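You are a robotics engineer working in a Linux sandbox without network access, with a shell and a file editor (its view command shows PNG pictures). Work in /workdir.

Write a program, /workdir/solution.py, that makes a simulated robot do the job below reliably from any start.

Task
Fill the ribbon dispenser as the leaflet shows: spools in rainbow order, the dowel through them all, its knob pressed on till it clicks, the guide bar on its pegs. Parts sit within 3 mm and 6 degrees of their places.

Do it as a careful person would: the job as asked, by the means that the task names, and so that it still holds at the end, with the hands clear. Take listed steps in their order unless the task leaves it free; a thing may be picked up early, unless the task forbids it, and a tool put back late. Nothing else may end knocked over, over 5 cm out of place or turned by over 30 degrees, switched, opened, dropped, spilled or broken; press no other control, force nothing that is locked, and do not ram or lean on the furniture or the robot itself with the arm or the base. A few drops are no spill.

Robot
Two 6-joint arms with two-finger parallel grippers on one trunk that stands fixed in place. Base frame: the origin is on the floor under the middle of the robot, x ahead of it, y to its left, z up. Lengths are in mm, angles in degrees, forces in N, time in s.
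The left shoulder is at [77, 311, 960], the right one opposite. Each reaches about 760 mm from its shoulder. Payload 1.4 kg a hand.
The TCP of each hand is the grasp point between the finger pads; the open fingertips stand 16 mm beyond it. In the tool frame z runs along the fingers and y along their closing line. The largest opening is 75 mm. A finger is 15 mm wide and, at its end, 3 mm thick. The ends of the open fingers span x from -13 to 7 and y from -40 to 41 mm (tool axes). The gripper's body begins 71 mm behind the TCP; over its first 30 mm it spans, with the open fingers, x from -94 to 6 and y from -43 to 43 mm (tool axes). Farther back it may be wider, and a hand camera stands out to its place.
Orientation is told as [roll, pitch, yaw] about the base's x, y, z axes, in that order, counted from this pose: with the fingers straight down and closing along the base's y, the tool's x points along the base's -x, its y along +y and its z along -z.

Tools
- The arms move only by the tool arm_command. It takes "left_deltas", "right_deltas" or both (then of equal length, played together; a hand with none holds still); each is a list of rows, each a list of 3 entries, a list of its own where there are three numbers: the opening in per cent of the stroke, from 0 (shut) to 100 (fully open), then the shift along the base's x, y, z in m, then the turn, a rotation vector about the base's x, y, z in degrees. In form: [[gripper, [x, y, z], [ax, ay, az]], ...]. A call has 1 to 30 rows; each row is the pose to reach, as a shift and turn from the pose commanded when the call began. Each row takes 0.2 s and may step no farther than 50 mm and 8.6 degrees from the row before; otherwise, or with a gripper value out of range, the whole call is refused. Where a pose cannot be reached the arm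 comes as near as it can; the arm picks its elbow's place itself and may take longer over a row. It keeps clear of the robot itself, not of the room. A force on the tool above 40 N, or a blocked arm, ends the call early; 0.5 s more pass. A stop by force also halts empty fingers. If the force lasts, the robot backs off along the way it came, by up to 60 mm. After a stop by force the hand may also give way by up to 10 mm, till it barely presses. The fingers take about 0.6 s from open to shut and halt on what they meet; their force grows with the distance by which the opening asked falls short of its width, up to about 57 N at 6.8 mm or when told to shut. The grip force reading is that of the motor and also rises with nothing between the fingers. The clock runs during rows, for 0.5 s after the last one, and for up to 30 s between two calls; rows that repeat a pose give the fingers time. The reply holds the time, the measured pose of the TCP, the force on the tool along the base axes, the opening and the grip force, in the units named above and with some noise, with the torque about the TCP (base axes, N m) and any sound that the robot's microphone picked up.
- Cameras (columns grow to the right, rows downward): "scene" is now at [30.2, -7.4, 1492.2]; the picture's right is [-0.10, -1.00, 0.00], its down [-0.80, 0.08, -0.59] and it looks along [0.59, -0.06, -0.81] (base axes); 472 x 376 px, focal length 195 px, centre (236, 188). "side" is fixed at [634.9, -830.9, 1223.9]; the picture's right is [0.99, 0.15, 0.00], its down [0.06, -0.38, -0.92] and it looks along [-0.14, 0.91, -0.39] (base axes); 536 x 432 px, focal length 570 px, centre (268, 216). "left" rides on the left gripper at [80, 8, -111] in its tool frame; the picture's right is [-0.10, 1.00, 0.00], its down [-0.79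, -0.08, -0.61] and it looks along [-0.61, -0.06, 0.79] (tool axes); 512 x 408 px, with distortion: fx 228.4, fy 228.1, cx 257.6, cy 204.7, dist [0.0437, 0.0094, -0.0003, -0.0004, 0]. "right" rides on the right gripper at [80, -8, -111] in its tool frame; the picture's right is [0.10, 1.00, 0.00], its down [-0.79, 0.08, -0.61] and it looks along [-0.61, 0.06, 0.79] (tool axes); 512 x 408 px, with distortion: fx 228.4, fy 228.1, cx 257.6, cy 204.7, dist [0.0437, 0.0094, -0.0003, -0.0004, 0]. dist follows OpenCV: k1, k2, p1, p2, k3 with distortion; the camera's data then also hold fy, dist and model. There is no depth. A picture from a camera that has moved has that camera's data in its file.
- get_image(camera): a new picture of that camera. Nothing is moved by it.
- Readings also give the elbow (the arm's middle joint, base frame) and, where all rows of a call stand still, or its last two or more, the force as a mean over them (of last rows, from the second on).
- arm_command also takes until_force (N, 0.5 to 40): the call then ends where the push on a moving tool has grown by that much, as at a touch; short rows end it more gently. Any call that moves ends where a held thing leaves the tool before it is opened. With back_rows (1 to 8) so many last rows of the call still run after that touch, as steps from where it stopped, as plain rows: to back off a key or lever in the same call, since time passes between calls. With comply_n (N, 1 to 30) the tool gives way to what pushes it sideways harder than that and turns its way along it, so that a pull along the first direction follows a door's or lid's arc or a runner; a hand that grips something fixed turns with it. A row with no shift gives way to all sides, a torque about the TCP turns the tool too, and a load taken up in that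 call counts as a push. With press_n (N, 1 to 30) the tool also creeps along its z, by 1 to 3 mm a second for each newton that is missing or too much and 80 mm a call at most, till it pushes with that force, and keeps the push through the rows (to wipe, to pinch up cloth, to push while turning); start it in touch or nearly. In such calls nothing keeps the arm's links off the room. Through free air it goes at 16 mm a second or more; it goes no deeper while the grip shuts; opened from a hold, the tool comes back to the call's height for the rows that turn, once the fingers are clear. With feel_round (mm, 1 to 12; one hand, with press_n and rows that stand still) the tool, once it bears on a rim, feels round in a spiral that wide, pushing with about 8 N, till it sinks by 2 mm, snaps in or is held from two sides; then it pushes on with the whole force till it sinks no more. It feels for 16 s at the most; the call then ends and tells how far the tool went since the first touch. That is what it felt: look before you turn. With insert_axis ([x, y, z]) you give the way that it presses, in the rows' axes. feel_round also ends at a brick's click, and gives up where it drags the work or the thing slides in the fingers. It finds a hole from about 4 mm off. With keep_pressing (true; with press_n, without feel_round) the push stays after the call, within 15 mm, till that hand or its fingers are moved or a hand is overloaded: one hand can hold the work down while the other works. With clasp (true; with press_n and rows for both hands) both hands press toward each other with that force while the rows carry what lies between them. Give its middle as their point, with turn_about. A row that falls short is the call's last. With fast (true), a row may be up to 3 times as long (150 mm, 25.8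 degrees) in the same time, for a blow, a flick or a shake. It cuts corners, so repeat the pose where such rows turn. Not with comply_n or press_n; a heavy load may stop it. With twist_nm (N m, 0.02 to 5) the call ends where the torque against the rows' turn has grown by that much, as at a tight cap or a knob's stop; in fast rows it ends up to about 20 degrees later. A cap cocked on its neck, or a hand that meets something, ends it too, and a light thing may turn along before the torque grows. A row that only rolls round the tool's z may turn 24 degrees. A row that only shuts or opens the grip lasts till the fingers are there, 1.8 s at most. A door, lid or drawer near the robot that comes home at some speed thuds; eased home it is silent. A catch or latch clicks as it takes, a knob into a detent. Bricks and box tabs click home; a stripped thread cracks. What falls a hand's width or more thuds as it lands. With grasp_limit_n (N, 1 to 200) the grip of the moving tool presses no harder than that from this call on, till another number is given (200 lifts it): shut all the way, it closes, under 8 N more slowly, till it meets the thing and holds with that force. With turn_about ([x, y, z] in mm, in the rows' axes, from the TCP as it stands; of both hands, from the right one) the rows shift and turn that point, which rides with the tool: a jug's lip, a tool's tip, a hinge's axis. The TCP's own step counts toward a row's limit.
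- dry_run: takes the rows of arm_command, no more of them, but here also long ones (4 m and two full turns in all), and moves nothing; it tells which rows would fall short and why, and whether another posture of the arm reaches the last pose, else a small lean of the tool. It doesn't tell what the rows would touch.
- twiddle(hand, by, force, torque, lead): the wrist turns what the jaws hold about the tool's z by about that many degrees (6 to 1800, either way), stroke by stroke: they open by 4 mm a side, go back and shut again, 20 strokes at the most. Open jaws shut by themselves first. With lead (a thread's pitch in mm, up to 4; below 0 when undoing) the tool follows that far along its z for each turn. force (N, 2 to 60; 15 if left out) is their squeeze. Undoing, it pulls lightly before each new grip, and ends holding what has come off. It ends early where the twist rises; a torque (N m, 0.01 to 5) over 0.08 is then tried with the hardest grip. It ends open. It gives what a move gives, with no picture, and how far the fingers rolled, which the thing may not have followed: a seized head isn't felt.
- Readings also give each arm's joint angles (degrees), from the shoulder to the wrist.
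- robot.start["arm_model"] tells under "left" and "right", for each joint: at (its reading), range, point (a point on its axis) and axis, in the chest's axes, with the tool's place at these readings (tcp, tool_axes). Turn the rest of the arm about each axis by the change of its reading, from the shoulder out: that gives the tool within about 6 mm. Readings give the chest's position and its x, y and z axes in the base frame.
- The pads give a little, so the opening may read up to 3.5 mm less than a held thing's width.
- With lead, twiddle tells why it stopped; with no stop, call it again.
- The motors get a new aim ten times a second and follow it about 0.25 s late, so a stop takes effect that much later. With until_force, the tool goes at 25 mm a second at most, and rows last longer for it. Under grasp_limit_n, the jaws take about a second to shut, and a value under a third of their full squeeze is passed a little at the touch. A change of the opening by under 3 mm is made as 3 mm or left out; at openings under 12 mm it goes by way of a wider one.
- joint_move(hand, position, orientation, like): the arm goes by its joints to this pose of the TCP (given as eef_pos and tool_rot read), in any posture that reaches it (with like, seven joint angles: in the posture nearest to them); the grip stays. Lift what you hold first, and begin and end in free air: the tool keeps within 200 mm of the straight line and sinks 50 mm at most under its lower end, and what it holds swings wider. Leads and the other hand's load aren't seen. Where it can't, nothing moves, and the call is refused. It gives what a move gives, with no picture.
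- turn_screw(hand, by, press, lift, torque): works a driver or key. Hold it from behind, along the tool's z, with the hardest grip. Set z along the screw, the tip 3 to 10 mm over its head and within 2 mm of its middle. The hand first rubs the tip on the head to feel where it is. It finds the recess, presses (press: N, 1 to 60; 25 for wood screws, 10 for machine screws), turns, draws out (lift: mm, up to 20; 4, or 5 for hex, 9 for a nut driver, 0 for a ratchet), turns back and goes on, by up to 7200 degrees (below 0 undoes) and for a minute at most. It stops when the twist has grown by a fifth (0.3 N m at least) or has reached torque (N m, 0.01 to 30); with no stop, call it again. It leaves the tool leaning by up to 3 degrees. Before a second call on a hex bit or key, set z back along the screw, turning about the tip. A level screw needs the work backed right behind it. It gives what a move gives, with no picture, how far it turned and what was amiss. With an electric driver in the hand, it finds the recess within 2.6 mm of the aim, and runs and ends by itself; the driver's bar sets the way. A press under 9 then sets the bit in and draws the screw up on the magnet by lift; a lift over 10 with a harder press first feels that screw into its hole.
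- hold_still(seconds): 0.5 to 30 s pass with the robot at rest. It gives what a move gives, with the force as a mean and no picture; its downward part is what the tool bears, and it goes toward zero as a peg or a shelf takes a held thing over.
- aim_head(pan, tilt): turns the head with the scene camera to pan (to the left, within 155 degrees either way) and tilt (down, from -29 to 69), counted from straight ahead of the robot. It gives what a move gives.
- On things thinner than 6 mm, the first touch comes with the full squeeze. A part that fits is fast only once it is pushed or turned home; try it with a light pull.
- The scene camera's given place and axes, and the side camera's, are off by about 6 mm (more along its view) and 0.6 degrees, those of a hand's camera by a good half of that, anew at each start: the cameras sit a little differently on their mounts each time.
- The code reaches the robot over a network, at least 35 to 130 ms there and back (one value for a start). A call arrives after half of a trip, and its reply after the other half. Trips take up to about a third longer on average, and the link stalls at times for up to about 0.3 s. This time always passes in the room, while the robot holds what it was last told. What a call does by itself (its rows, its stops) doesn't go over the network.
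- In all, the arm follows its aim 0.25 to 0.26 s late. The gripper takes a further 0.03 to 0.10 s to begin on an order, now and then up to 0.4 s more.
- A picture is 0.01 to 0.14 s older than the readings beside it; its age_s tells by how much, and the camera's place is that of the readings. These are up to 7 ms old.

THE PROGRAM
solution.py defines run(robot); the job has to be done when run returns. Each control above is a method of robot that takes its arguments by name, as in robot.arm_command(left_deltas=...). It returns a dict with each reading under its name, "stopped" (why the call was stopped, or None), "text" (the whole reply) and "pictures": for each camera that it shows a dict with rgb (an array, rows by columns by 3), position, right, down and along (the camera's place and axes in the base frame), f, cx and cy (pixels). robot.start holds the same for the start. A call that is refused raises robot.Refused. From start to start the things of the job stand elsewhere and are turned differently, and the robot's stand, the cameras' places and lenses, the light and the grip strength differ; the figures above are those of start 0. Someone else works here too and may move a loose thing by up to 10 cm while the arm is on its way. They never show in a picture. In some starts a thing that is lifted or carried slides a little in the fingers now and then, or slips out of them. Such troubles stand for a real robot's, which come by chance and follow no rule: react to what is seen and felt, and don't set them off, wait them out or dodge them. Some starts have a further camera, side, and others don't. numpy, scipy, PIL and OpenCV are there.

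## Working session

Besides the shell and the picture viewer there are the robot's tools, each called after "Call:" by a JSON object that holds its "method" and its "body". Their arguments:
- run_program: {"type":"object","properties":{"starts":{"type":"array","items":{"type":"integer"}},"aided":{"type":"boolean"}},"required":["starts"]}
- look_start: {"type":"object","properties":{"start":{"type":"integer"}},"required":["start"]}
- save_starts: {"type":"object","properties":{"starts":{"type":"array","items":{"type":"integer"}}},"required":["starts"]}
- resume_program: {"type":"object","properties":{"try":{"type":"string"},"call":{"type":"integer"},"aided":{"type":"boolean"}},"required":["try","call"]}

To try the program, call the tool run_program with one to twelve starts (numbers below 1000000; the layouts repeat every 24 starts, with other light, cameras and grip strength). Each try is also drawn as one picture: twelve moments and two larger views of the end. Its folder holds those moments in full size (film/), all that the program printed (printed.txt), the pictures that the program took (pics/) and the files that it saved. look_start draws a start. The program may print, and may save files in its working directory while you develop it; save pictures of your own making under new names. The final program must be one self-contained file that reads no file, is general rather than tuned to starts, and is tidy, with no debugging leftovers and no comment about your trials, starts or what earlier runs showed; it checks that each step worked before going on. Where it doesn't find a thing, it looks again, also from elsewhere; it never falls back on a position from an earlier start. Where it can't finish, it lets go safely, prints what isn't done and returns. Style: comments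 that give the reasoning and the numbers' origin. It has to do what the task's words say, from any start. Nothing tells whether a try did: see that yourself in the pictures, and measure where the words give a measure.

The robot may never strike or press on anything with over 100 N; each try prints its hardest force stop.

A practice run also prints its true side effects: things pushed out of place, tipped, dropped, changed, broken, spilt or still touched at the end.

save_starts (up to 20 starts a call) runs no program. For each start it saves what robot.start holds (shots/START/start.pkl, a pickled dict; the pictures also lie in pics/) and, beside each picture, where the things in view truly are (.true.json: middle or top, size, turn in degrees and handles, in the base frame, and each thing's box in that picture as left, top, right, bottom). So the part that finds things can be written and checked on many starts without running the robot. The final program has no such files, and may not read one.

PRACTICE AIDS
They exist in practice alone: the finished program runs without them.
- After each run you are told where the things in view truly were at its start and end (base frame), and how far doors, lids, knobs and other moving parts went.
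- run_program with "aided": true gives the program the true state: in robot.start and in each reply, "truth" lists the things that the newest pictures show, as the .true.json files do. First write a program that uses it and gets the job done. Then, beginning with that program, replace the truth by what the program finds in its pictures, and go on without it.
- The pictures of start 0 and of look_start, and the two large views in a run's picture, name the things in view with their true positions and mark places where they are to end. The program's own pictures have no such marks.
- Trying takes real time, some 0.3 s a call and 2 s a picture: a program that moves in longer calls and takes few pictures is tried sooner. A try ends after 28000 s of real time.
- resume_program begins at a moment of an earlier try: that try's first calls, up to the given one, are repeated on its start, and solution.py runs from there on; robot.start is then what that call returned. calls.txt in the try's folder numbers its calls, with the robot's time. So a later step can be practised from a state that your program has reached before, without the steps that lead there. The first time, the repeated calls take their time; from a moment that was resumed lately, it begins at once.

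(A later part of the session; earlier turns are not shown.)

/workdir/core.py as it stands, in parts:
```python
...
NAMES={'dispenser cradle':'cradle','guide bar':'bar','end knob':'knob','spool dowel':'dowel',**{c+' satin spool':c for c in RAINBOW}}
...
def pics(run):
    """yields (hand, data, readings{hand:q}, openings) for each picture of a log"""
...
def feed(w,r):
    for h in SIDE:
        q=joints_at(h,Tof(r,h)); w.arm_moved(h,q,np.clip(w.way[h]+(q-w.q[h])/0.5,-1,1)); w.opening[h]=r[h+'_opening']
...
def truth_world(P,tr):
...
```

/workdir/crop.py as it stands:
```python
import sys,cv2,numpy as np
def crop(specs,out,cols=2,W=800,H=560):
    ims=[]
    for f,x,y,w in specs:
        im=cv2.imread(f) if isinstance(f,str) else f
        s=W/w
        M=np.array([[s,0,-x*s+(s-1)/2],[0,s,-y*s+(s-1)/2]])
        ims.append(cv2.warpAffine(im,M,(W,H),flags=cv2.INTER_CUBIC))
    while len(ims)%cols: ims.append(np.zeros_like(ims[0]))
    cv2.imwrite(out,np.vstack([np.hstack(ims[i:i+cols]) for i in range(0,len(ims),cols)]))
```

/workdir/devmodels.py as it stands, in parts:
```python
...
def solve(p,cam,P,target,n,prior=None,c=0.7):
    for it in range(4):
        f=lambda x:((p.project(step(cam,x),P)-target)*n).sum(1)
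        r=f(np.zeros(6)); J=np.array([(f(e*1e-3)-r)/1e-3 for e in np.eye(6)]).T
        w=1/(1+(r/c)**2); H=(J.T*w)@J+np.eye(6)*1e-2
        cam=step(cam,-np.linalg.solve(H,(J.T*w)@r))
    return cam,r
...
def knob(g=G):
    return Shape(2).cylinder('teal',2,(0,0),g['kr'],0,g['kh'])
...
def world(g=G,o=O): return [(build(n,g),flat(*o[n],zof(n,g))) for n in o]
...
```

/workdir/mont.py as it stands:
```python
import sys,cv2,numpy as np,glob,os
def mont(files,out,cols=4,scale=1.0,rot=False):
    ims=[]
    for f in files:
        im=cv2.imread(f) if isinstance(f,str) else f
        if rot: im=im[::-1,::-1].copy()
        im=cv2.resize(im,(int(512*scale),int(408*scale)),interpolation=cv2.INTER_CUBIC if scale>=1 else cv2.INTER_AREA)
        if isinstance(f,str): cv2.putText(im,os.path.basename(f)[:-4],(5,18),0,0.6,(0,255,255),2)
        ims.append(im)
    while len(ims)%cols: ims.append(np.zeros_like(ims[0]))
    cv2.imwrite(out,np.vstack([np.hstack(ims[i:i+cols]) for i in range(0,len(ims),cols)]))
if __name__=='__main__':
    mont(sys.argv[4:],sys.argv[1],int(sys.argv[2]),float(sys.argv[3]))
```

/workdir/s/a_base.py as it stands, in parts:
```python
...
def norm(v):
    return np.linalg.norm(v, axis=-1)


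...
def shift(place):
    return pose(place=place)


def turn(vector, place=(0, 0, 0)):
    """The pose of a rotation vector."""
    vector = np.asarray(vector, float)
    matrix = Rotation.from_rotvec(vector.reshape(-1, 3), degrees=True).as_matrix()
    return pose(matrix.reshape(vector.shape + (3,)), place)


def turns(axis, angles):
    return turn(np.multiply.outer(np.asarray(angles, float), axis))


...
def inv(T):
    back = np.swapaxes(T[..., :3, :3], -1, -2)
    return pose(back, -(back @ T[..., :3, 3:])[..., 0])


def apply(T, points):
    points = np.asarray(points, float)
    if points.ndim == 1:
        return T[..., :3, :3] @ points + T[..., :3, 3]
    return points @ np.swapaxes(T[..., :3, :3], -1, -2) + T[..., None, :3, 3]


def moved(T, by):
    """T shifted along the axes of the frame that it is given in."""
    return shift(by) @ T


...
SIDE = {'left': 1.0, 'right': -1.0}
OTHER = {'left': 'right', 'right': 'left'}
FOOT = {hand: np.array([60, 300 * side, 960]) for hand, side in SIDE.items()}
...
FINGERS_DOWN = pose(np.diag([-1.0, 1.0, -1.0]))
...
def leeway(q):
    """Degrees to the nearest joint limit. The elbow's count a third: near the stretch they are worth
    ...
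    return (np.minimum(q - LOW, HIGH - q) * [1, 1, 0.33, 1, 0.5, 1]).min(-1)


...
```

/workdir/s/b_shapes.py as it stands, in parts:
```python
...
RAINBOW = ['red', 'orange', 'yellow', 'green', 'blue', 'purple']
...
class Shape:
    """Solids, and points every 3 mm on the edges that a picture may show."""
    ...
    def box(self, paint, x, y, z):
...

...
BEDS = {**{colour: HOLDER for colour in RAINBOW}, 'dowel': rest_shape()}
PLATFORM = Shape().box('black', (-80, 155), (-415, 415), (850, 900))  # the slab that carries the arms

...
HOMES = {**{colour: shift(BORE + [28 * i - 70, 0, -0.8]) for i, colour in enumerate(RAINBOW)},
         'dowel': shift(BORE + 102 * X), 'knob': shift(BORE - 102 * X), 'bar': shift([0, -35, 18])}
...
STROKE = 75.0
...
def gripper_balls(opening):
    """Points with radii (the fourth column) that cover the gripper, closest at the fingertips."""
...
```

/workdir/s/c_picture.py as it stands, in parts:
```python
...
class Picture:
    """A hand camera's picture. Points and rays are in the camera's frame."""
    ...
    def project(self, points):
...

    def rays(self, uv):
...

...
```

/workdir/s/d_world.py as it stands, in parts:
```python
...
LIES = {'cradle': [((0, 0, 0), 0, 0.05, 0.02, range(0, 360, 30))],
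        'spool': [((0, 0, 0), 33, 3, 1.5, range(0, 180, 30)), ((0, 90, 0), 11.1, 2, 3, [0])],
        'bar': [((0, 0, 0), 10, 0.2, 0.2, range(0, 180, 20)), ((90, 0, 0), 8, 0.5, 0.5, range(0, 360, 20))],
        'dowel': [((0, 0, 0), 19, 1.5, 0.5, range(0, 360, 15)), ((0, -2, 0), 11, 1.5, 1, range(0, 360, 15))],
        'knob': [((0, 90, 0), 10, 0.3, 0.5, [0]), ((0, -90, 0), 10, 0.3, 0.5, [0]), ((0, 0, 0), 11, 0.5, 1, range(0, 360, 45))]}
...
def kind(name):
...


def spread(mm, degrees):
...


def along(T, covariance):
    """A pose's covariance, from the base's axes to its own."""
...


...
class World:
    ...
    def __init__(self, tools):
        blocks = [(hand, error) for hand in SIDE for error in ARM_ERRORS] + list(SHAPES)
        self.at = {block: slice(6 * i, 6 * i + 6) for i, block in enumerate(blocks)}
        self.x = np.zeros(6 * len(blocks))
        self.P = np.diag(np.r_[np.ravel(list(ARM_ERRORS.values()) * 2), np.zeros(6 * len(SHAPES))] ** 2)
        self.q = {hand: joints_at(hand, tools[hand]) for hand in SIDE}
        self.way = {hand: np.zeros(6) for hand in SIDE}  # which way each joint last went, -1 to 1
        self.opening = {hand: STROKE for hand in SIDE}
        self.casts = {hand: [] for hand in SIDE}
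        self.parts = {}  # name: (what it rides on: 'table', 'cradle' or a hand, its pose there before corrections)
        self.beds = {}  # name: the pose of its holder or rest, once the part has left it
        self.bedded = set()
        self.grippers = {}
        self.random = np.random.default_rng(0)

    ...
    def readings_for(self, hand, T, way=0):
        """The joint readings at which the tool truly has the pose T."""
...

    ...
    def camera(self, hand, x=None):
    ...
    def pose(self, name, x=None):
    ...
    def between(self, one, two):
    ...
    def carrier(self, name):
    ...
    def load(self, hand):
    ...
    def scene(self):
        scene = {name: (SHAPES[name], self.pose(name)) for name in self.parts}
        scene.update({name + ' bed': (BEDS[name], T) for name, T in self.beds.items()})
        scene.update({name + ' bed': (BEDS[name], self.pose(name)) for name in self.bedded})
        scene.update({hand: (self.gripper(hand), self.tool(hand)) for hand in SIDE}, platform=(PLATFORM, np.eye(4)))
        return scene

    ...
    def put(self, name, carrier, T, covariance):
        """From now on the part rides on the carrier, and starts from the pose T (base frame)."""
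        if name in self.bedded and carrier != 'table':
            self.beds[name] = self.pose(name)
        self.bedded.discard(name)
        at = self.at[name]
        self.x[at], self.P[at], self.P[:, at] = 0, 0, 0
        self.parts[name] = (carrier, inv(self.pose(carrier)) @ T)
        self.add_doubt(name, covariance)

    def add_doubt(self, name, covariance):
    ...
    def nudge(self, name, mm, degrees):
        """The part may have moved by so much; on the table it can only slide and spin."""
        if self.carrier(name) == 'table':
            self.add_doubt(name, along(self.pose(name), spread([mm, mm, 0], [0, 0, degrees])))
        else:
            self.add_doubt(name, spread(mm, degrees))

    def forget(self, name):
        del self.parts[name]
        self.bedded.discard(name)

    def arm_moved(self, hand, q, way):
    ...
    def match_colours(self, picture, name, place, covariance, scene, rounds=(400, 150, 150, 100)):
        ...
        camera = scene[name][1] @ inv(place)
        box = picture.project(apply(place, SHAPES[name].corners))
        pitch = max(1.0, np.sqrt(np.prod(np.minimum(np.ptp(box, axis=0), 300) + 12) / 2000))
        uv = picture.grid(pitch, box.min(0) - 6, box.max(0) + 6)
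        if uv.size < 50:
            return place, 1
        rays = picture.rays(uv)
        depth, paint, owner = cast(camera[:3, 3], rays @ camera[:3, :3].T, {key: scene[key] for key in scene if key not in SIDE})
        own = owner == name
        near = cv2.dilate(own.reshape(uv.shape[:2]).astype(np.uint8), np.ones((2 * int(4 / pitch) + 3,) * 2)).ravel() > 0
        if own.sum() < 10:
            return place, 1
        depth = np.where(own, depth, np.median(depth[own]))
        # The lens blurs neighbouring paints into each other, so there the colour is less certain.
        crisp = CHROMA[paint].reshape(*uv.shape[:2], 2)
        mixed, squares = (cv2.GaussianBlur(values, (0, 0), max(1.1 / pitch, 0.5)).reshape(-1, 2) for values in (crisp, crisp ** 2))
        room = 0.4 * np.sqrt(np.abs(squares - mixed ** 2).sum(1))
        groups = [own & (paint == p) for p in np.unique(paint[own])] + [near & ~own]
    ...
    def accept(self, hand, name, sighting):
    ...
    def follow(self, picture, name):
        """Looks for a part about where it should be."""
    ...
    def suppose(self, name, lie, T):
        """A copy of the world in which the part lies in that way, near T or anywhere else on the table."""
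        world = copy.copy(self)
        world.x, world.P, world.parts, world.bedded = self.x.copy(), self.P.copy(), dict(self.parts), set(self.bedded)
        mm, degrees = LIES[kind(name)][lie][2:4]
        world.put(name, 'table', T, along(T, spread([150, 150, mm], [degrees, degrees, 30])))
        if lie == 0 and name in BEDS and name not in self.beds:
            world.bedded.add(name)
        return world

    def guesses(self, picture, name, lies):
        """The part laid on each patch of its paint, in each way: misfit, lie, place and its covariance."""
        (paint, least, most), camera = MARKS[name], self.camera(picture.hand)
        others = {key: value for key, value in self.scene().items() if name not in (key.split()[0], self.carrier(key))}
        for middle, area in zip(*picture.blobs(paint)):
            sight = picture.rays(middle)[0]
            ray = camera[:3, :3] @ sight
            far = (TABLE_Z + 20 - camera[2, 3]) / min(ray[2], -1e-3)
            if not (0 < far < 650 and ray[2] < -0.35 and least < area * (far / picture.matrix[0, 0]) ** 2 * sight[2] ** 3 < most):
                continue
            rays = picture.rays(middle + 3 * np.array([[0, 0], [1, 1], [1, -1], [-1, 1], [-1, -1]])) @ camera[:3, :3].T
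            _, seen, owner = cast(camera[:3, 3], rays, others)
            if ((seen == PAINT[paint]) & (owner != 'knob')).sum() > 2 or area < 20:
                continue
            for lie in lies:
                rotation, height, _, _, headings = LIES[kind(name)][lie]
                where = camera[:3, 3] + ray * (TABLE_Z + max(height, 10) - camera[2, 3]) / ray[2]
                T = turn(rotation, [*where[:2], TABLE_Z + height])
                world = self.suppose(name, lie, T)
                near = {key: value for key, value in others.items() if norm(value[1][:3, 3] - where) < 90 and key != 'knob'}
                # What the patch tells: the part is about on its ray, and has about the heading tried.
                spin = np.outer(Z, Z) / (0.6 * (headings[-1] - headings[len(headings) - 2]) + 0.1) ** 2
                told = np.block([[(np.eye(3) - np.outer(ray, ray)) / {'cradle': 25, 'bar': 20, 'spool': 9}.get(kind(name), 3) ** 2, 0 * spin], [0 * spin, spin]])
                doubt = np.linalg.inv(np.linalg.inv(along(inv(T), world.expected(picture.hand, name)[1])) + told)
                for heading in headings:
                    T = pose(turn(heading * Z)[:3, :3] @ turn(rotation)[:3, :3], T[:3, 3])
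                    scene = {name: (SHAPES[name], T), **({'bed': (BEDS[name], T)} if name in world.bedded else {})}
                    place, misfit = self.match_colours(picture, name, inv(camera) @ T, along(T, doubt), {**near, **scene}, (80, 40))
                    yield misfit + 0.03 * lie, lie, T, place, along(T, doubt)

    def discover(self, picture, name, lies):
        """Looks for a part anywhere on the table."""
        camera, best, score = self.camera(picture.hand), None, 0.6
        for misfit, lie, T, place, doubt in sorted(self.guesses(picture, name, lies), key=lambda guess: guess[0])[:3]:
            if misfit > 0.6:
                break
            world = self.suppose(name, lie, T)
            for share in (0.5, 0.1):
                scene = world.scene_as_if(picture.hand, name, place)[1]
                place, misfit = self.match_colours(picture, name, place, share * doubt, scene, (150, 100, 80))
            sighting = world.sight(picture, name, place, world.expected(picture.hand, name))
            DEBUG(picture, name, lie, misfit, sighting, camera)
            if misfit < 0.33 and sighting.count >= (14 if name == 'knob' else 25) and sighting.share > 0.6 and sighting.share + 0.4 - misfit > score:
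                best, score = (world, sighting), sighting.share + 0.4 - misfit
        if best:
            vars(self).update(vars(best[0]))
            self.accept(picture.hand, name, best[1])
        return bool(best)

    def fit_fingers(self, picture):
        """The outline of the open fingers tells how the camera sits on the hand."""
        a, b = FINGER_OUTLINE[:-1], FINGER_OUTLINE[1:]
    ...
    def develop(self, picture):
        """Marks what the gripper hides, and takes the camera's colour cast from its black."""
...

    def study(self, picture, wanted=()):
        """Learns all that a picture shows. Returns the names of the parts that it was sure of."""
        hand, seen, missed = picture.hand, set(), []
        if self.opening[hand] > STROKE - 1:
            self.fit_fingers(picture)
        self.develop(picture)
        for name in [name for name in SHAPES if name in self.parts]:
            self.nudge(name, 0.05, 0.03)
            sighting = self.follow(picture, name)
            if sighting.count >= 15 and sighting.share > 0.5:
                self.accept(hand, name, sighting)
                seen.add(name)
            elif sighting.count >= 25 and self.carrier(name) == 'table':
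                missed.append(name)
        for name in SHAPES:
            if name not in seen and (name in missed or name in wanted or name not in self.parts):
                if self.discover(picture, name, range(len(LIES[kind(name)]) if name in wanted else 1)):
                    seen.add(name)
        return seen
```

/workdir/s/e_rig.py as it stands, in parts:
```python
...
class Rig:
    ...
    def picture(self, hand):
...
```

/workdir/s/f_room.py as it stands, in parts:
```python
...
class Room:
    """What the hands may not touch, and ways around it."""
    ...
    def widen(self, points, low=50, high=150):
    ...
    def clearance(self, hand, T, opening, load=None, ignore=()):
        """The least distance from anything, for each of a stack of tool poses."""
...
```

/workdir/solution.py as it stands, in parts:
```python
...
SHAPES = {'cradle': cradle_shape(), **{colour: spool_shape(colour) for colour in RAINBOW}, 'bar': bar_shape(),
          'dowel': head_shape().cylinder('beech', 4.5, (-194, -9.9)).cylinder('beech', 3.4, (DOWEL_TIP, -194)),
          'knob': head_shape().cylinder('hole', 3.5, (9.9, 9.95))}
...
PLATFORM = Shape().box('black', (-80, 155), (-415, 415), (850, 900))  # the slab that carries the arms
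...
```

View /workdir/pics/g.png

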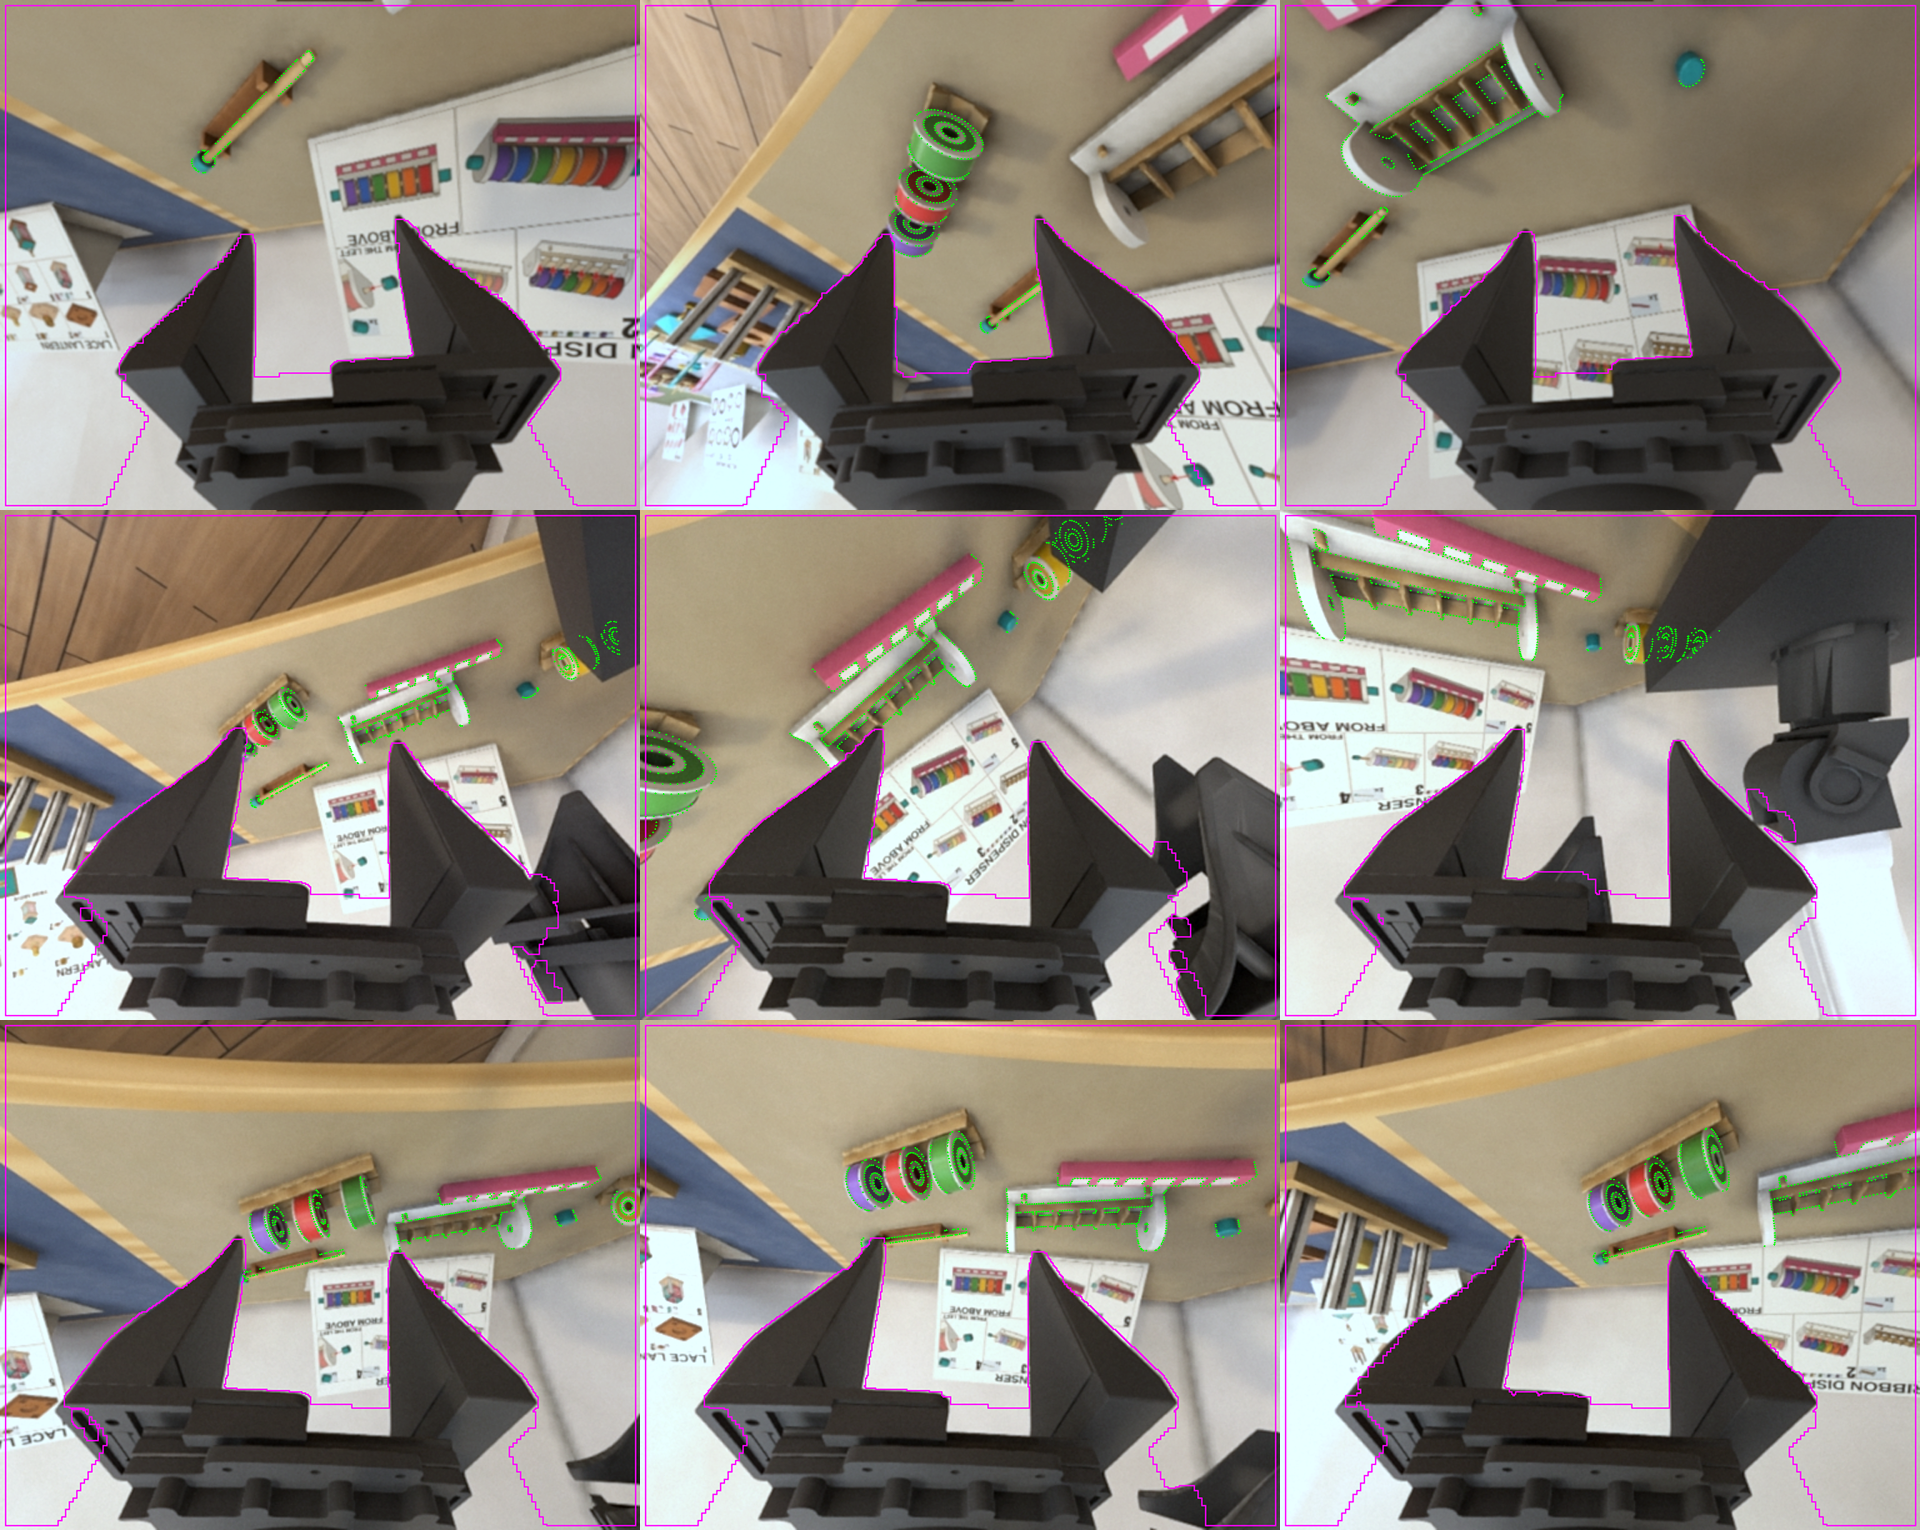

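```bash
cd /workdir && cat > t2.py <<'E'
from core import *
ims=[]
for run,ks in (('009_start16',(8,9,10)),('009_start2',(0,4,7,9)),('009_start6',(9,13))):
    P,tr=pics(run); w=truth_world(P,tr)
    for k,(h,d,r) in enumerate(P):
        feed(w,r); p=Picture(h,d); w.study(p)
        if k in ks:
            im=np.clip(255*(p.rgb/255)**0.5,0,255).astype(np.uint8)[...,::-1].copy(); cam=w.camera(h)
            pc=apply(inv(cam),PLATFORM.edges[:,0]); pc=pc[pc[:,2]>20]
            for u in p.project(pc): cv2.circle(im,tuple(np.round(u).astype(int)),0,(0,0,255),-1)
            ims.append(im); pickle.dump((cam,d),open(f'/tmp/c{len(ims)}.pkl','wb'))
mont(ims,'pics/g.png',3,1.25)
E
python3 t2.py
```

```text
(no output)
```

View /workdir/pics/g.png

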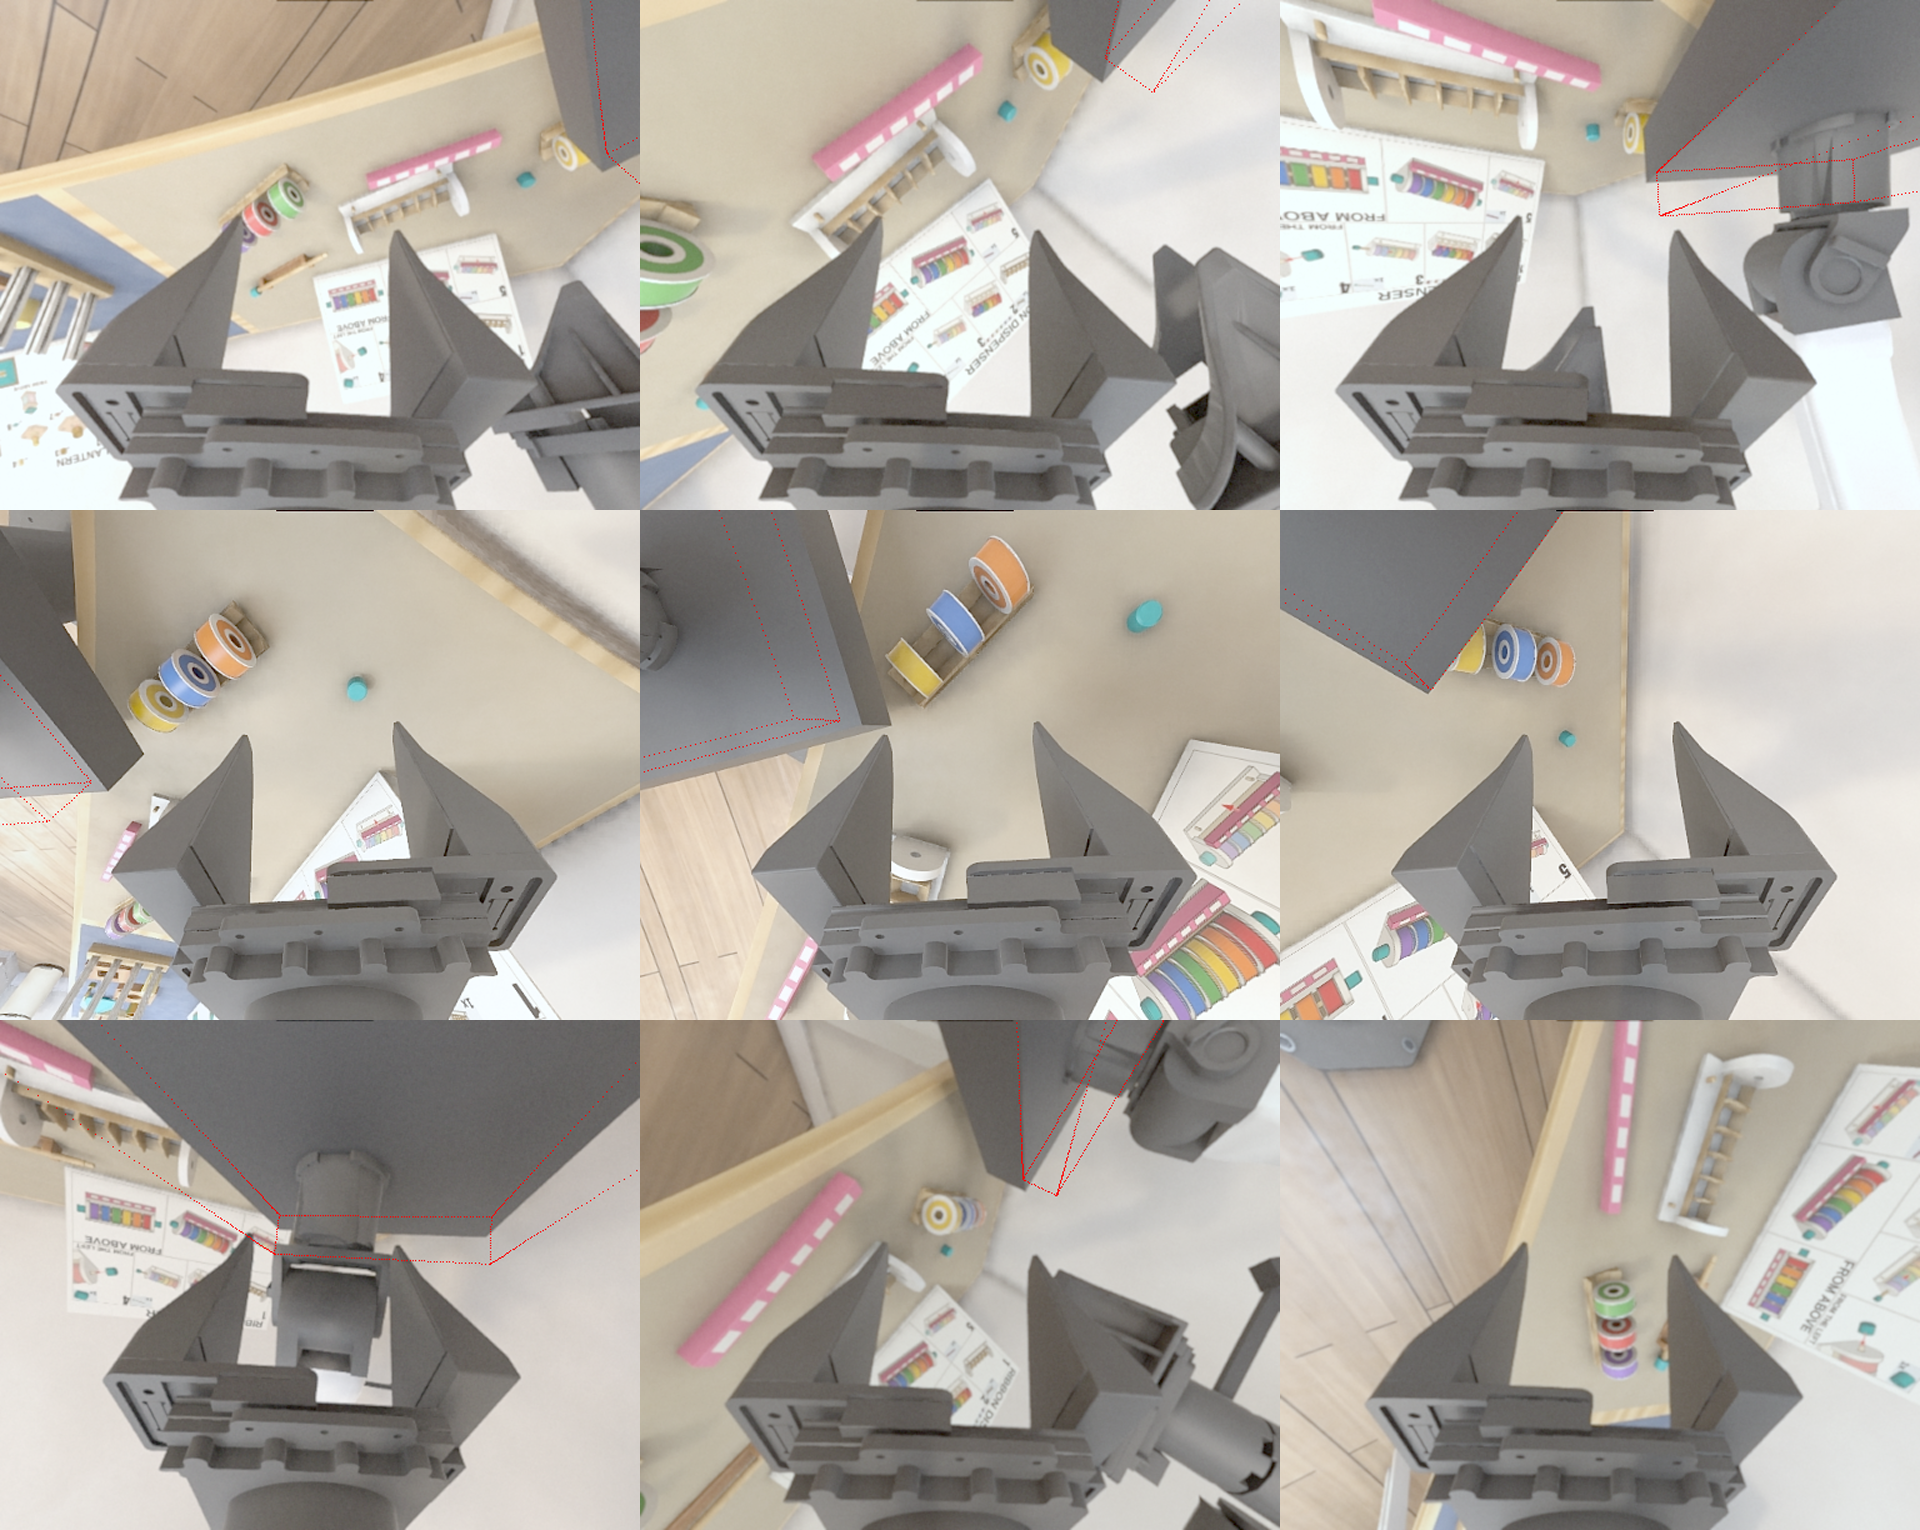

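```bash
cd /workdir && cat > t3.py <<'E'
from core import *
def tri(obs):
    A=0;b=0
    for k,u,v in obs:
        cam,d=pickle.load(open(f'/tmp/c{k}.pkl','rb')); p=Picture('left',d)
        r=cam[:3,:3]@p.rays(np.array([(u%640)/1.25,(v%510)/1.25]))[0]; M=np.eye(3)-np.outer(r,r); A=A+M; b=b+M@cam[:3,3]
    return np.linalg.solve(A,b)
print(tri([(1,608,170),(2,1103,82),(3,1647,182),(4,107,792),(5,890,724),(8,1027,1190)]))
print(tri([(1,558,137),(2,1056,50),(3,1647,137),(4,142,753),(8,987,1165)]))
for k,u,v in [(7,494,1236),(7,277,1232),(3,1647,182)]:
    cam,d=pickle.load(open(f'/tmp/c{k}.pkl','rb')); p=Picture('left',d); r=cam[:3,:3]@p.rays(np.array([(u%640)/1.25,(v%510)/1.25]))[0]; print(cam[:3,3],cam[:3,3]+r*(853-cam[2,3])/r[2],cam[:3,3]+r*(430-cam[1,3])/r[1])
E
python3 t3.py
```

```text
[159.7  442.55 856.8 ]
[161.43 430.84 796.89]
[ 14.46 100.17 977.51] [-99.7  468.23 853.  ] [-87.84 430.   865.93]
[ 14.46 100.17 977.51] [180.56 473.99 853.  ] [161.02 430.   867.65]
[256.08  94.04 930.64] [155.82 453.18 853.  ] [162.29 430.   858.01]
```

```bash
cd /workdir && cat > t3.py <<'E'
from core import *
L={}
for s in range(24):
    tr={}
    for f in glob.glob(f'shots/{s}/pics/*.true.json'):
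        for t in json.load(open(f))['things']: tr[NAMES.get(t['name'],t['name'])]=t
    L[s]=tr; d=tr['dowel']; hd=d['yaw']-27; head=np.array(d['centre'])+98*turn(hd*Z)[:3,0]
    c=tr['cradle']
    print(s,'cradle',c['centre'][:2],c['yaw'],'dowel',d['centre'][:2],hd,tr.get('dowel rest',{}).get('yaw'),[int(norm((head-FOOT[h])[:2])) for h in SIDE],[n for n in SHAPES if n not in tr])
pickle.dump(L,open('layouts.pkl','wb'))
E
python3 t3.py
```

```text
0 cradle [554.0, 48.0] -107.0 dowel [710.0, -91.0] -95.0 None [806, 651] []
1 cradle [498.0, 187.0] -86.0 dowel [675.0, 4.0] -74.0 None [751, 675] []
2 cradle [368.0, 359.0] -30.0 dowel [588.0, 383.0] -37.0 None [606, 870] []
3 cradle [538.0, 92.0] -73.0 dowel [723.0, -181.0] -67.0 None [904, 701] []
4 cradle [431.0, 370.0] -44.0 dowel [686.0, 366.0] -27.0 -27.0 [713, 946] []
5 cradle [520.0, 144.0] -63.0 dowel [660.0, -67.0] -68.0 None [784, 652] []
6 cradle [425.0, 357.0] -24.0 dowel [668.0, 318.0] -34.0 None [690, 890] []
7 cradle [438.0, 340.0] -58.0 dowel [697.0, 327.0] -25.0 None [725, 932] []
8 cradle [569.0, 48.0] -86.0 dowel [745.0, -130.0] -71.0 None [887, 721] []
9 cradle [563.0, 98.0] -61.0 dowel [750.0, -81.0] -60.0 None [873, 751] []
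10 cradle [553.0, 22.0] -63.0 dowel [750.0, -133.0] -71.0 None [893, 725] []
11 cradle [516.0, 156.0] -88.0 dowel [724.0, -29.0] -65.0 None [819, 728] []
12 cradle [479.0, 101.0] -73.0 dowel [603.0, -112.0] -75.0 None [761, 575] []
13 cradle [540.0, 52.0] -82.0 dowel [695.0, -136.0] -53.0 None [863, 699] []
14 cradle [511.0, 68.0] -57.0 dowel [681.0, -161.0] -84.0 None [842, 632] []
15 cradle [527.0, 137.0] -53.0 dowel [732.0, -115.0] -61.0 None [876, 726] []
16 cradle [376.0, 406.0] -20.0 dowel [651.0, 386.0] -8.0 None [691, 962] ['orange']
17 cradle [398.0, 398.0] -22.0 dowel [656.0, 333.0] -19.0 None [688, 914] []
18 cradle [427.0, 458.0] -26.0 dowel [669.0, 424.0] -34.0 None [693, 961] []
19 cradle [530.0, 143.0] -89.0 dowel [686.0, -9.0] -63.0 None [778, 700] []
20 cradle [480.0, 73.0] -70.0 dowel [684.0, -156.0] -87.0 None [838, 630] []
21 cradle [537.0, 79.0] -89.0 dowel [685.0, -111.0] -67.0 None [831, 670] []
22 cradle [486.0, 124.0] -94.0 dowel [652.0, -29.0] -52.0 None [768, 680] []
23 cradle [389.0, 375.0] -43.0 dowel [700.0, 370.0] -33.0 None [722, 949] []
```

```bash
cd /workdir && python3 - <<'E'
s=open('s/b_shapes.py').read()
s=s.replace("Shape().box('black', (-80, 155), (-415, 415), (850, 900))","Shape().box('black', (-90, 162), (-440, 440), (797, 860))")
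open('s/b_shapes.py','w').write(s)
s=open('s/d_world.py').read()
s=s.replace("""'spool': [((0, 0, 0), 33, 3, 1.5, range(0, 180, 30)), ((0, 90, 0), 11.1, 2, 3, [0])],""","""'spool': [((0, 0, 0), 34, 0.7, 0.7, range(0, 180, 30)), ((0, 0, 0), 29, 4, 3, range(0, 180, 30)), ((0, 90, 0), 11.1, 2, 3, [0])],""")
s=s.replace("""            self.add_doubt(name, along(self.pose(name), spread([mm, mm, 0], [0, 0, degrees])))
""","""            self.add_doubt(name, along(self.pose(name), spread([mm, mm, 0], [0, 0, degrees])))
        elif self.carrier(name) in SIDE:
            self.add_doubt(name, along(self.parts[name][1], spread([mm, mm / 20, mm], [degrees / 20, degrees, degrees / 20])))
""")
s=s.replace('''"""The part may have moved by so much; on the table it can only slide and spin."""''','''"""The part may have moved by so much; on the table or between two pads it can only slide and spin."""''')
s=s.replace("""    def forget(self, name):
        del self.parts[name]
        self.bedded.discard(name)
""","""    def knows(self, name):
        return name in self.parts and self.misses[name] < 2

    def lose(self, name):
        \"\"\"The part is not where it was thought to be. That place is kept as a hint for the search.\"\"\"
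        if name != 'cradle':
            self.put(name, 'table', self.pose(name), spread(30, 30))
        self.misses[name] = 2
""")
s=s.replace("        self.bedded = set()\n","        self.bedded = set()\n        self.misses = dict.fromkeys(SHAPES, 0)  # pictures in a row that should have shown the part and did not\n")
s=s.replace("""        scene = {name: (SHAPES[name], self.pose(name)) for name in self.parts}
""","""        scene = {name: (SHAPES[name], self.pose(name)) for name in self.parts if self.knows(name)}
""")
s=s.replace("""        self.parts[name] = (carrier, inv(self.pose(carrier)) @ T)
""","""        self.parts[name], self.misses[name] = (carrier, inv(self.pose(carrier)) @ T), 0
""")
s=s.replace("""        world.x, world.P, world.parts, world.bedded = self.x.copy(), self.P.copy(), dict(self.parts), set(self.bedded)
""","""        for field in ('x', 'P', 'parts', 'bedded', 'misses'):
            setattr(world, field, getattr(self, field).copy())
""")
s=s.replace("        own = owner == name\n","        own = np.isin(owner, [key for key in scene if name in (key, self.carrier(key))])\n")
s=s.replace("""                    scene = {name: (SHAPES[name], T), **({'bed': (BEDS[name], T)} if name in world.bedded else {})}
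""","""                    scene = {key: (shape, T @ place) for key, (shape, place) in group.items()}
""")
s=s.replace("""                # What the patch tells""","""                group = {key: (shape, inv(T) @ place) for key, (shape, place) in world.scene().items() if key not in others}
                # What the patch tells""")
s=s.replace("""        others = {key: value for key, value in self.scene().items() if name not in (key.split()[0], self.carrier(key))}
""","""        own = [name, *([name + ' bed'] if name in self.bedded else [])]
        others = {key: value for key, value in self.scene().items() if key not in own and self.carrier(key) != name}
""")
s=s.replace("sighting.count >= (14 if name == 'knob' else 25)","sighting.count >= {'knob': 14, 'spool': 25}.get(kind(name), 50)")
s=s.replace("""            self.accept(picture.hand, name, best[1])
""","""            self.accept(picture.hand, name, best[1])
            # From afar the dowel's head passes for the knob.
            if name == 'dowel' and self.knows('knob') and norm(self.between('dowel', 'knob')[:3, 3]) < 20:
                self.lose('knob')
""")
a=s.index("    def study(")
s=s[:a]+'''    def study(self, picture, wanted=()):
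        """Learns all that a picture shows, and returns the names of the parts that it was sure of.
        Those that are wanted are also looked for in the ways in which a fallen part may lie."""
        hand, seen = picture.hand, set()
        if not self.load(hand) and self.opening[hand] > 30:
            self.fit_fingers(picture)
        self.develop(picture)
        for name in filter(self.knows, SHAPES):
            self.nudge(name, 0.05, 0.03)
            sighting = self.follow(picture, name)
            if sighting.count >= 14 and sighting.share > 0.5:
                self.accept(hand, name, sighting)
                self.misses[name] = 0
                seen.add(name)
            elif sighting.count >= 25 and sighting.share < 0.35 and self.carrier(name) == 'table':
                self.misses[name] += 1
        for name in SHAPES:
            if name not in seen and (name in wanted or self.misses[name] or name not in self.parts):
                if self.discover(picture, name, range(len(LIES[kind(name)]) if name in wanted else 1)):
                    seen.add(name)
        return seen


'''
open('s/d_world.py','w').write(s)
E
cat > s/g_grasps.py <<'E'
# --------------------------------------------------------------------------------------- grasps

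WIDTH = {'spool': 54, 'dowel': 22, 'knob': 22, 'bar': 16, 'cradle': 10}


def product(*stacks):
    """All products of one pose from each stack."""
    return functools.reduce(lambda a, b: (a[:, None] @ b).reshape(-1, 4, 4), (np.reshape(stack, (-1, 4, 4)) for stack in stacks))


def pinches(places, leans, pads):
    """Tool poses that close along y on these places, leaning toward x, with these spots (x, z) of the pads."""
    return product(shift(places), turns(Y, leans), turns(Z, [0, 180]), FINGERS_DOWN, shift([(-x, 0, -z) for x, z in pads]))


FLIPS, SPINS = turns(Z, [0, 180]), turns(X, range(0, 360, 10))
# The turns that leave a part's look and fit unchanged, and the ways to hold it, both in its own frame.
# A spool is taken across its diameter and near the fingertips, where they are narrower than it is.
SYMMETRY = {'spool': product(SPINS, FLIPS), 'dowel': SPINS, 'knob': SPINS, 'bar': FLIPS}
GRASPS = {'spool': pinches([(0, 0, 0)], range(0, 61, 10), [(-2, 7), (-5, 7)]),
          'dowel': pinches([(x, 0, 0) for x in (2, -23, -62, -85, -110)], range(-60, 61, 15), [(-3, 8)]),
          'knob': pinches([(-3, 0, 0)], range(-90, -29, 10), [(-3, 8)]),
          'bar': pinches([(x, 0, 3) for x in (0, 20, 40)], range(-50, 51, 10), [(-3, 9)])}


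def width_at(name, grasp):
    return 9 if name == 'dowel' and apply(grasp, 8 * Z)[0] < -12 else WIDTH[kind(name)]


class Planner:
    """Rates ways to take and to set down a part. A rating of 1 is at ease, and 0 only just possible."""

    def __init__(self, room):
        self.room, self.world = room, room.world

    def rate(self, hand, stages, ignore=()):
        """Each stage holds a pose for each candidate, the opening, the load and what may be touched."""
        q = self.world.readings_for(hand, np.array([stage[0] for stage in stages]))
        rating = (np.minimum(leeway(q).min(0), 14) - 2) / 12
        rating[np.abs(np.diff(q, axis=0)).max((0, 2)) > 60] = -1
        for poses, opening, load, touched in stages:
            if (rating > 0).any():
                gap = self.room.clearance(hand, poses[rating > 0], opening, load, (*touched, *ignore))
                rating[rating > 0] = np.minimum(rating[rating > 0], (gap - 1) / 6)
        return rating

    def rate_taking(self, hand, name, grasp, T, ignore):
        width, load = width_at(name, grasp), (name, inv(grasp))
        lifts = [(moved(T, up * Z), width, load, [name + ' bed']) for up in (15, 45)]
        coming = [(T @ shift(-back * Z), min(width + wider, STROKE), None, []) for back, wider in ((45, 20), (20, 14), (0, 8))]
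        return self.rate(hand, [*coming, (T, width, None, [name]), *lifts], ignore)

    def rate_setting(self, hand, name, grasp, T, ignore):
        """T holds the tool's poses with the part at home."""
        width, load, way = width_at(name, grasp), (name, inv(grasp)), self.world.pose('cradle')[:3, 0]
        going = [(T @ shift(-back * Z), width + 6, None, [name]) for back in (0, 20, 40)]
        if name == 'dowel':
            short = self.shortfall(grasp)
            coming = [(moved(T, out * way + up * Z), width, None, [name]) for out, up in ((225, 40), (225, 0), (160, 0), (short + 20, 0))]
            going = [(moved(poses, short * way), *rest) for poses, *rest in going]
        elif name == 'knob':
            coming = [(moved(T, -out * way), width, None, [name]) for out in (45, 20)]
        else:
            coming = [(moved(T, 60 * Z), width, load, []), *[(moved(T, up * Z), width, None, [name]) for up in (25, 0)]]
        return self.rate(hand, coming + going, ignore)

    @staticmethod
    def shortfall(grasp):
        """How far from home the dowel is when the fingers that hold it come near the end plate."""
        balls = gripper_balls(width_at('dowel', grasp))
        points = apply(grasp, balls[:, :3])
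        low = norm(points[:, 1:]) - balls[:, 3] < 34
        return max(0, -10 + 3.5 - (points[low, 0] - balls[low, 3]).min())

    def best(self, hand, ratings, poses):
        """Of about equally easy poses, the one nearest to upright."""
        scores = np.where(ratings > 0, ratings + 0.3 * (-1 - poses[:, 2, 2]) + 1, 0)
        return scores.max(), scores.argmax()

    def taking(self, hand, name, grasp, ignore=()):
        turned = SYMMETRY[kind(name)] @ grasp
        poses = self.world.pose(name) @ turned
        score, index = self.best(hand, self.rate_taking(hand, name, grasp, poses, ignore), poses)
        return score, turned[index]

    def setting(self, hand, name, grasp, ignore=()):
        seats = HOMES[name] @ SYMMETRY[kind(name)]
        poses = self.world.pose('cradle') @ seats @ grasp
        score, index = self.best(hand, self.rate_setting(hand, name, grasp, poses, ignore), poses)
        return score, seats[index]


E
cat >> core.py <<'E'
def layout_world(s):
    tr=pickle.load(open('/workdir/layouts.pkl','rb'))[s]; r=pickle.load(open(f'/workdir/shots/{s}/start.pkl','rb'))
    tr={n:t for n,t in tr.items() if n in SHAPES}
    if 'orange' not in tr: tr['orange']={'centre':2*np.array(tr['blue']['centre'])-tr['yellow']['centre'],'yaw':0}
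    w=truth_world([(0,0,r)],tr); T=turn((tr['dowel']['yaw']-27)*Z,tr['dowel']['centre'])@shift(98*X); w.put('dowel','table',T,spread(1,1)); w.bedded.add('dowel')
    room=Room(w)
    for n in w.parts: room.widen(apply(w.pose(n),SHAPES[n].corners))
    room.widen(apply(w.pose('cradle'),[[340,11,37],[-150,11,37]]))
    return w,room
E
cat > t3.py <<'E'
from core import *
for s in range(int(sys.argv[1]),24,2):
    w,room=layout_world(s); pl=Planner(room); out=[]; t0=time.time()
    for n in RAINBOW+['dowel','knob','bar']:
        o=[]
        for h in SIDE:
            ig=(OTHER[h],)
            t=np.array([pl.taking(h,n,g,ig)[0] for g in GRASPS[kind(n)]]); p=np.array([pl.setting(h,n,g,ig)[0] for g in GRASPS[kind(n)]])
            b=np.minimum(t,p)
            o.append((b.max(),h[0],t.max(),p.max(),b))
        best=max(o,key=lambda a:a[0])
        if best[0]>0: out.append('%s:%s%.1f'%(n[:3],best[1],best[0])+(str(best[4].reshape(5,-1).max(1).round(1)) if n=='dowel' else ''))
        else: out.append('%s:NO(t%.1f/%.1f p%.1f/%.1f)'%(n[:3],o[0][2],o[1][2],o[0][3],o[1][3]))
        w.put(n,'cradle',w.pose('cradle')@HOMES[n],spread(1,1))
    print(s,*out,'%.0fs'%(time.time()-t0),flush=True)
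E
(python3 t3.py 0 >/tmp/a & python3 t3.py 1 > /tmp/b; wait); cat /tmp/a /tmp/b | sort -n
```

```text
Still running in the background as job /tmp/bash_jobs.1000/35ee195ebea4 (pid 2886).
```

```bash
cat /tmp/a /tmp/b | sort -n
```

```text
0 red:NO(t0.0/1.5 p1.1/0.0) ora:l1.2 yel:l1.2 gre:r1.4 blu:l1.1 pur:NO(t0.0/1.5 p1.0/0.0) dow:r1.2[1.2 0.  0.  0.  0. ] kno:NO(t1.5/0.0 p1.5/0.0) bar:l1.1 78s
1 red:l1.3 ora:l1.5 yel:l1.5 gre:l1.3 blu:l1.5 pur:l1.0 dow:r1.1[1.1 0.  1.  0.  0. ] kno:NO(t1.4/0.0 p1.5/0.0) bar:l1.1 78s
2 red:l1.2 ora:l1.5 yel:NO(t0.0/0.0 p1.5/0.0) gre:l1.5 blu:l1.5 pur:l1.0 dow:l1.4[1.1 0.9 1.4 1.4 1.4] kno:NO(t1.5/0.0 p1.5/0.0) bar:l1.1 54s
3 red:NO(t0.9/1.5 p1.4/0.0) ora:l1.5 yel:l1.3 gre:l1.0 blu:l1.2 pur:NO(t0.0/1.5 p1.0/0.0) dow:r1.0[1. 0. 1. 1. 1.] kno:NO(t0.0/0.0 p1.6/0.0) bar:l1.1 69s
4 red:NO(t1.4/0.0 p1.4/0.0) ora:l1.3 yel:l1.5 gre:l1.3 blu:l1.3 pur:NO(t1.4/0.0 p1.0/0.0) dow:l1.0[0. 0. 0. 1. 1.] kno:l1.4 bar:l1.1 58s
5 red:NO(t1.4/1.5 p1.4/0.0) ora:l1.5 yel:l1.5 gre:l1.1 blu:l1.3 pur:NO(t0.0/1.5 p1.0/0.0) dow:r1.3[1.3 0.  1.1 1.1 1.1] kno:NO(t1.5/0.0 p1.6/0.0) bar:l1.1 88s
6 red:NO(t1.5/0.0 p1.4/0.0) ora:l1.5 yel:l1.5 gre:l1.5 blu:l1.5 pur:NO(t1.4/0.0 p1.0/0.0) dow:l1.0[0. 0. 1. 1. 1.] kno:NO(t1.5/0.0 p1.5/0.0) bar:l1.1 52s
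7 red:l1.0 ora:l1.5 yel:l1.5 gre:l1.3 blu:l1.5 pur:NO(t1.4/0.0 p1.0/0.0) dow:NO(t1.4/0.0 p1.5/1.3) kno:l1.4 bar:l1.1 77s
8 red:NO(t0.0/1.5 p0.0/0.0) ora:l1.2 yel:l1.2 gre:r1.0 blu:l1.1 pur:NO(t0.0/1.5 p0.0/0.0) dow:NO(t0.0/0.0 p0.0/1.4) kno:NO(t1.5/1.5 p1.5/0.0) bar:l1.0 94s
9 red:NO(t0.0/1.5 p1.2/0.0) ora:l1.3 yel:l1.3 gre:l1.0 blu:l1.1 pur:NO(t0.0/1.5 p1.0/0.0) dow:NO(t0.0/0.0 p0.0/1.4) kno:NO(t1.5/0.0 p1.5/1.0) bar:l1.1 72s
10 red:NO(t1.0/1.5 p0.0/0.0) ora:l1.3 yel:l1.2 gre:NO(t0.0/1.5 p1.1/0.0) blu:l1.1 pur:NO(t0.0/1.5 p0.0/0.0) dow:NO(t0.0/0.0 p0.0/1.5) kno:l1.4 bar:l1.0 71s
11 red:NO(t0.0/1.5 p1.4/0.0) ora:l1.5 yel:l1.5 gre:NO(t0.0/1.5 p1.5/0.0) blu:l1.5 pur:NO(t0.0/1.5 p1.1/0.0) dow:NO(t0.0/0.0 p1.4/1.4) kno:l1.4 bar:l1.1 93s
12 red:r1.1 ora:l1.5 yel:l1.5 gre:r1.2 blu:l1.5 pur:NO(t0.0/1.5 p1.0/0.0) dow:r1.5[1.5 1.  1.3 1.3 1.3] kno:NO(t1.5/0.0 p1.5/0.0) bar:l1.1 92s
13 red:NO(t0.9/1.5 p1.2/0.0) ora:l1.3 yel:l1.2 gre:r1.2 blu:l1.2 pur:NO(t0.0/1.5 p1.0/0.0) dow:r1.1[1.  0.  1.  1.1 1.1] kno:l1.4 bar:l1.0 96s
14 red:NO(t1.4/1.5 p1.4/0.0) ora:l1.5 yel:l1.5 gre:l1.1 blu:l1.3 pur:NO(t1.1/1.5 p1.0/0.0) dow:r1.3[1.3 0.  1.1 1.1 1.1] kno:NO(t1.5/0.0 p1.5/1.0) bar:l1.1 88s
```

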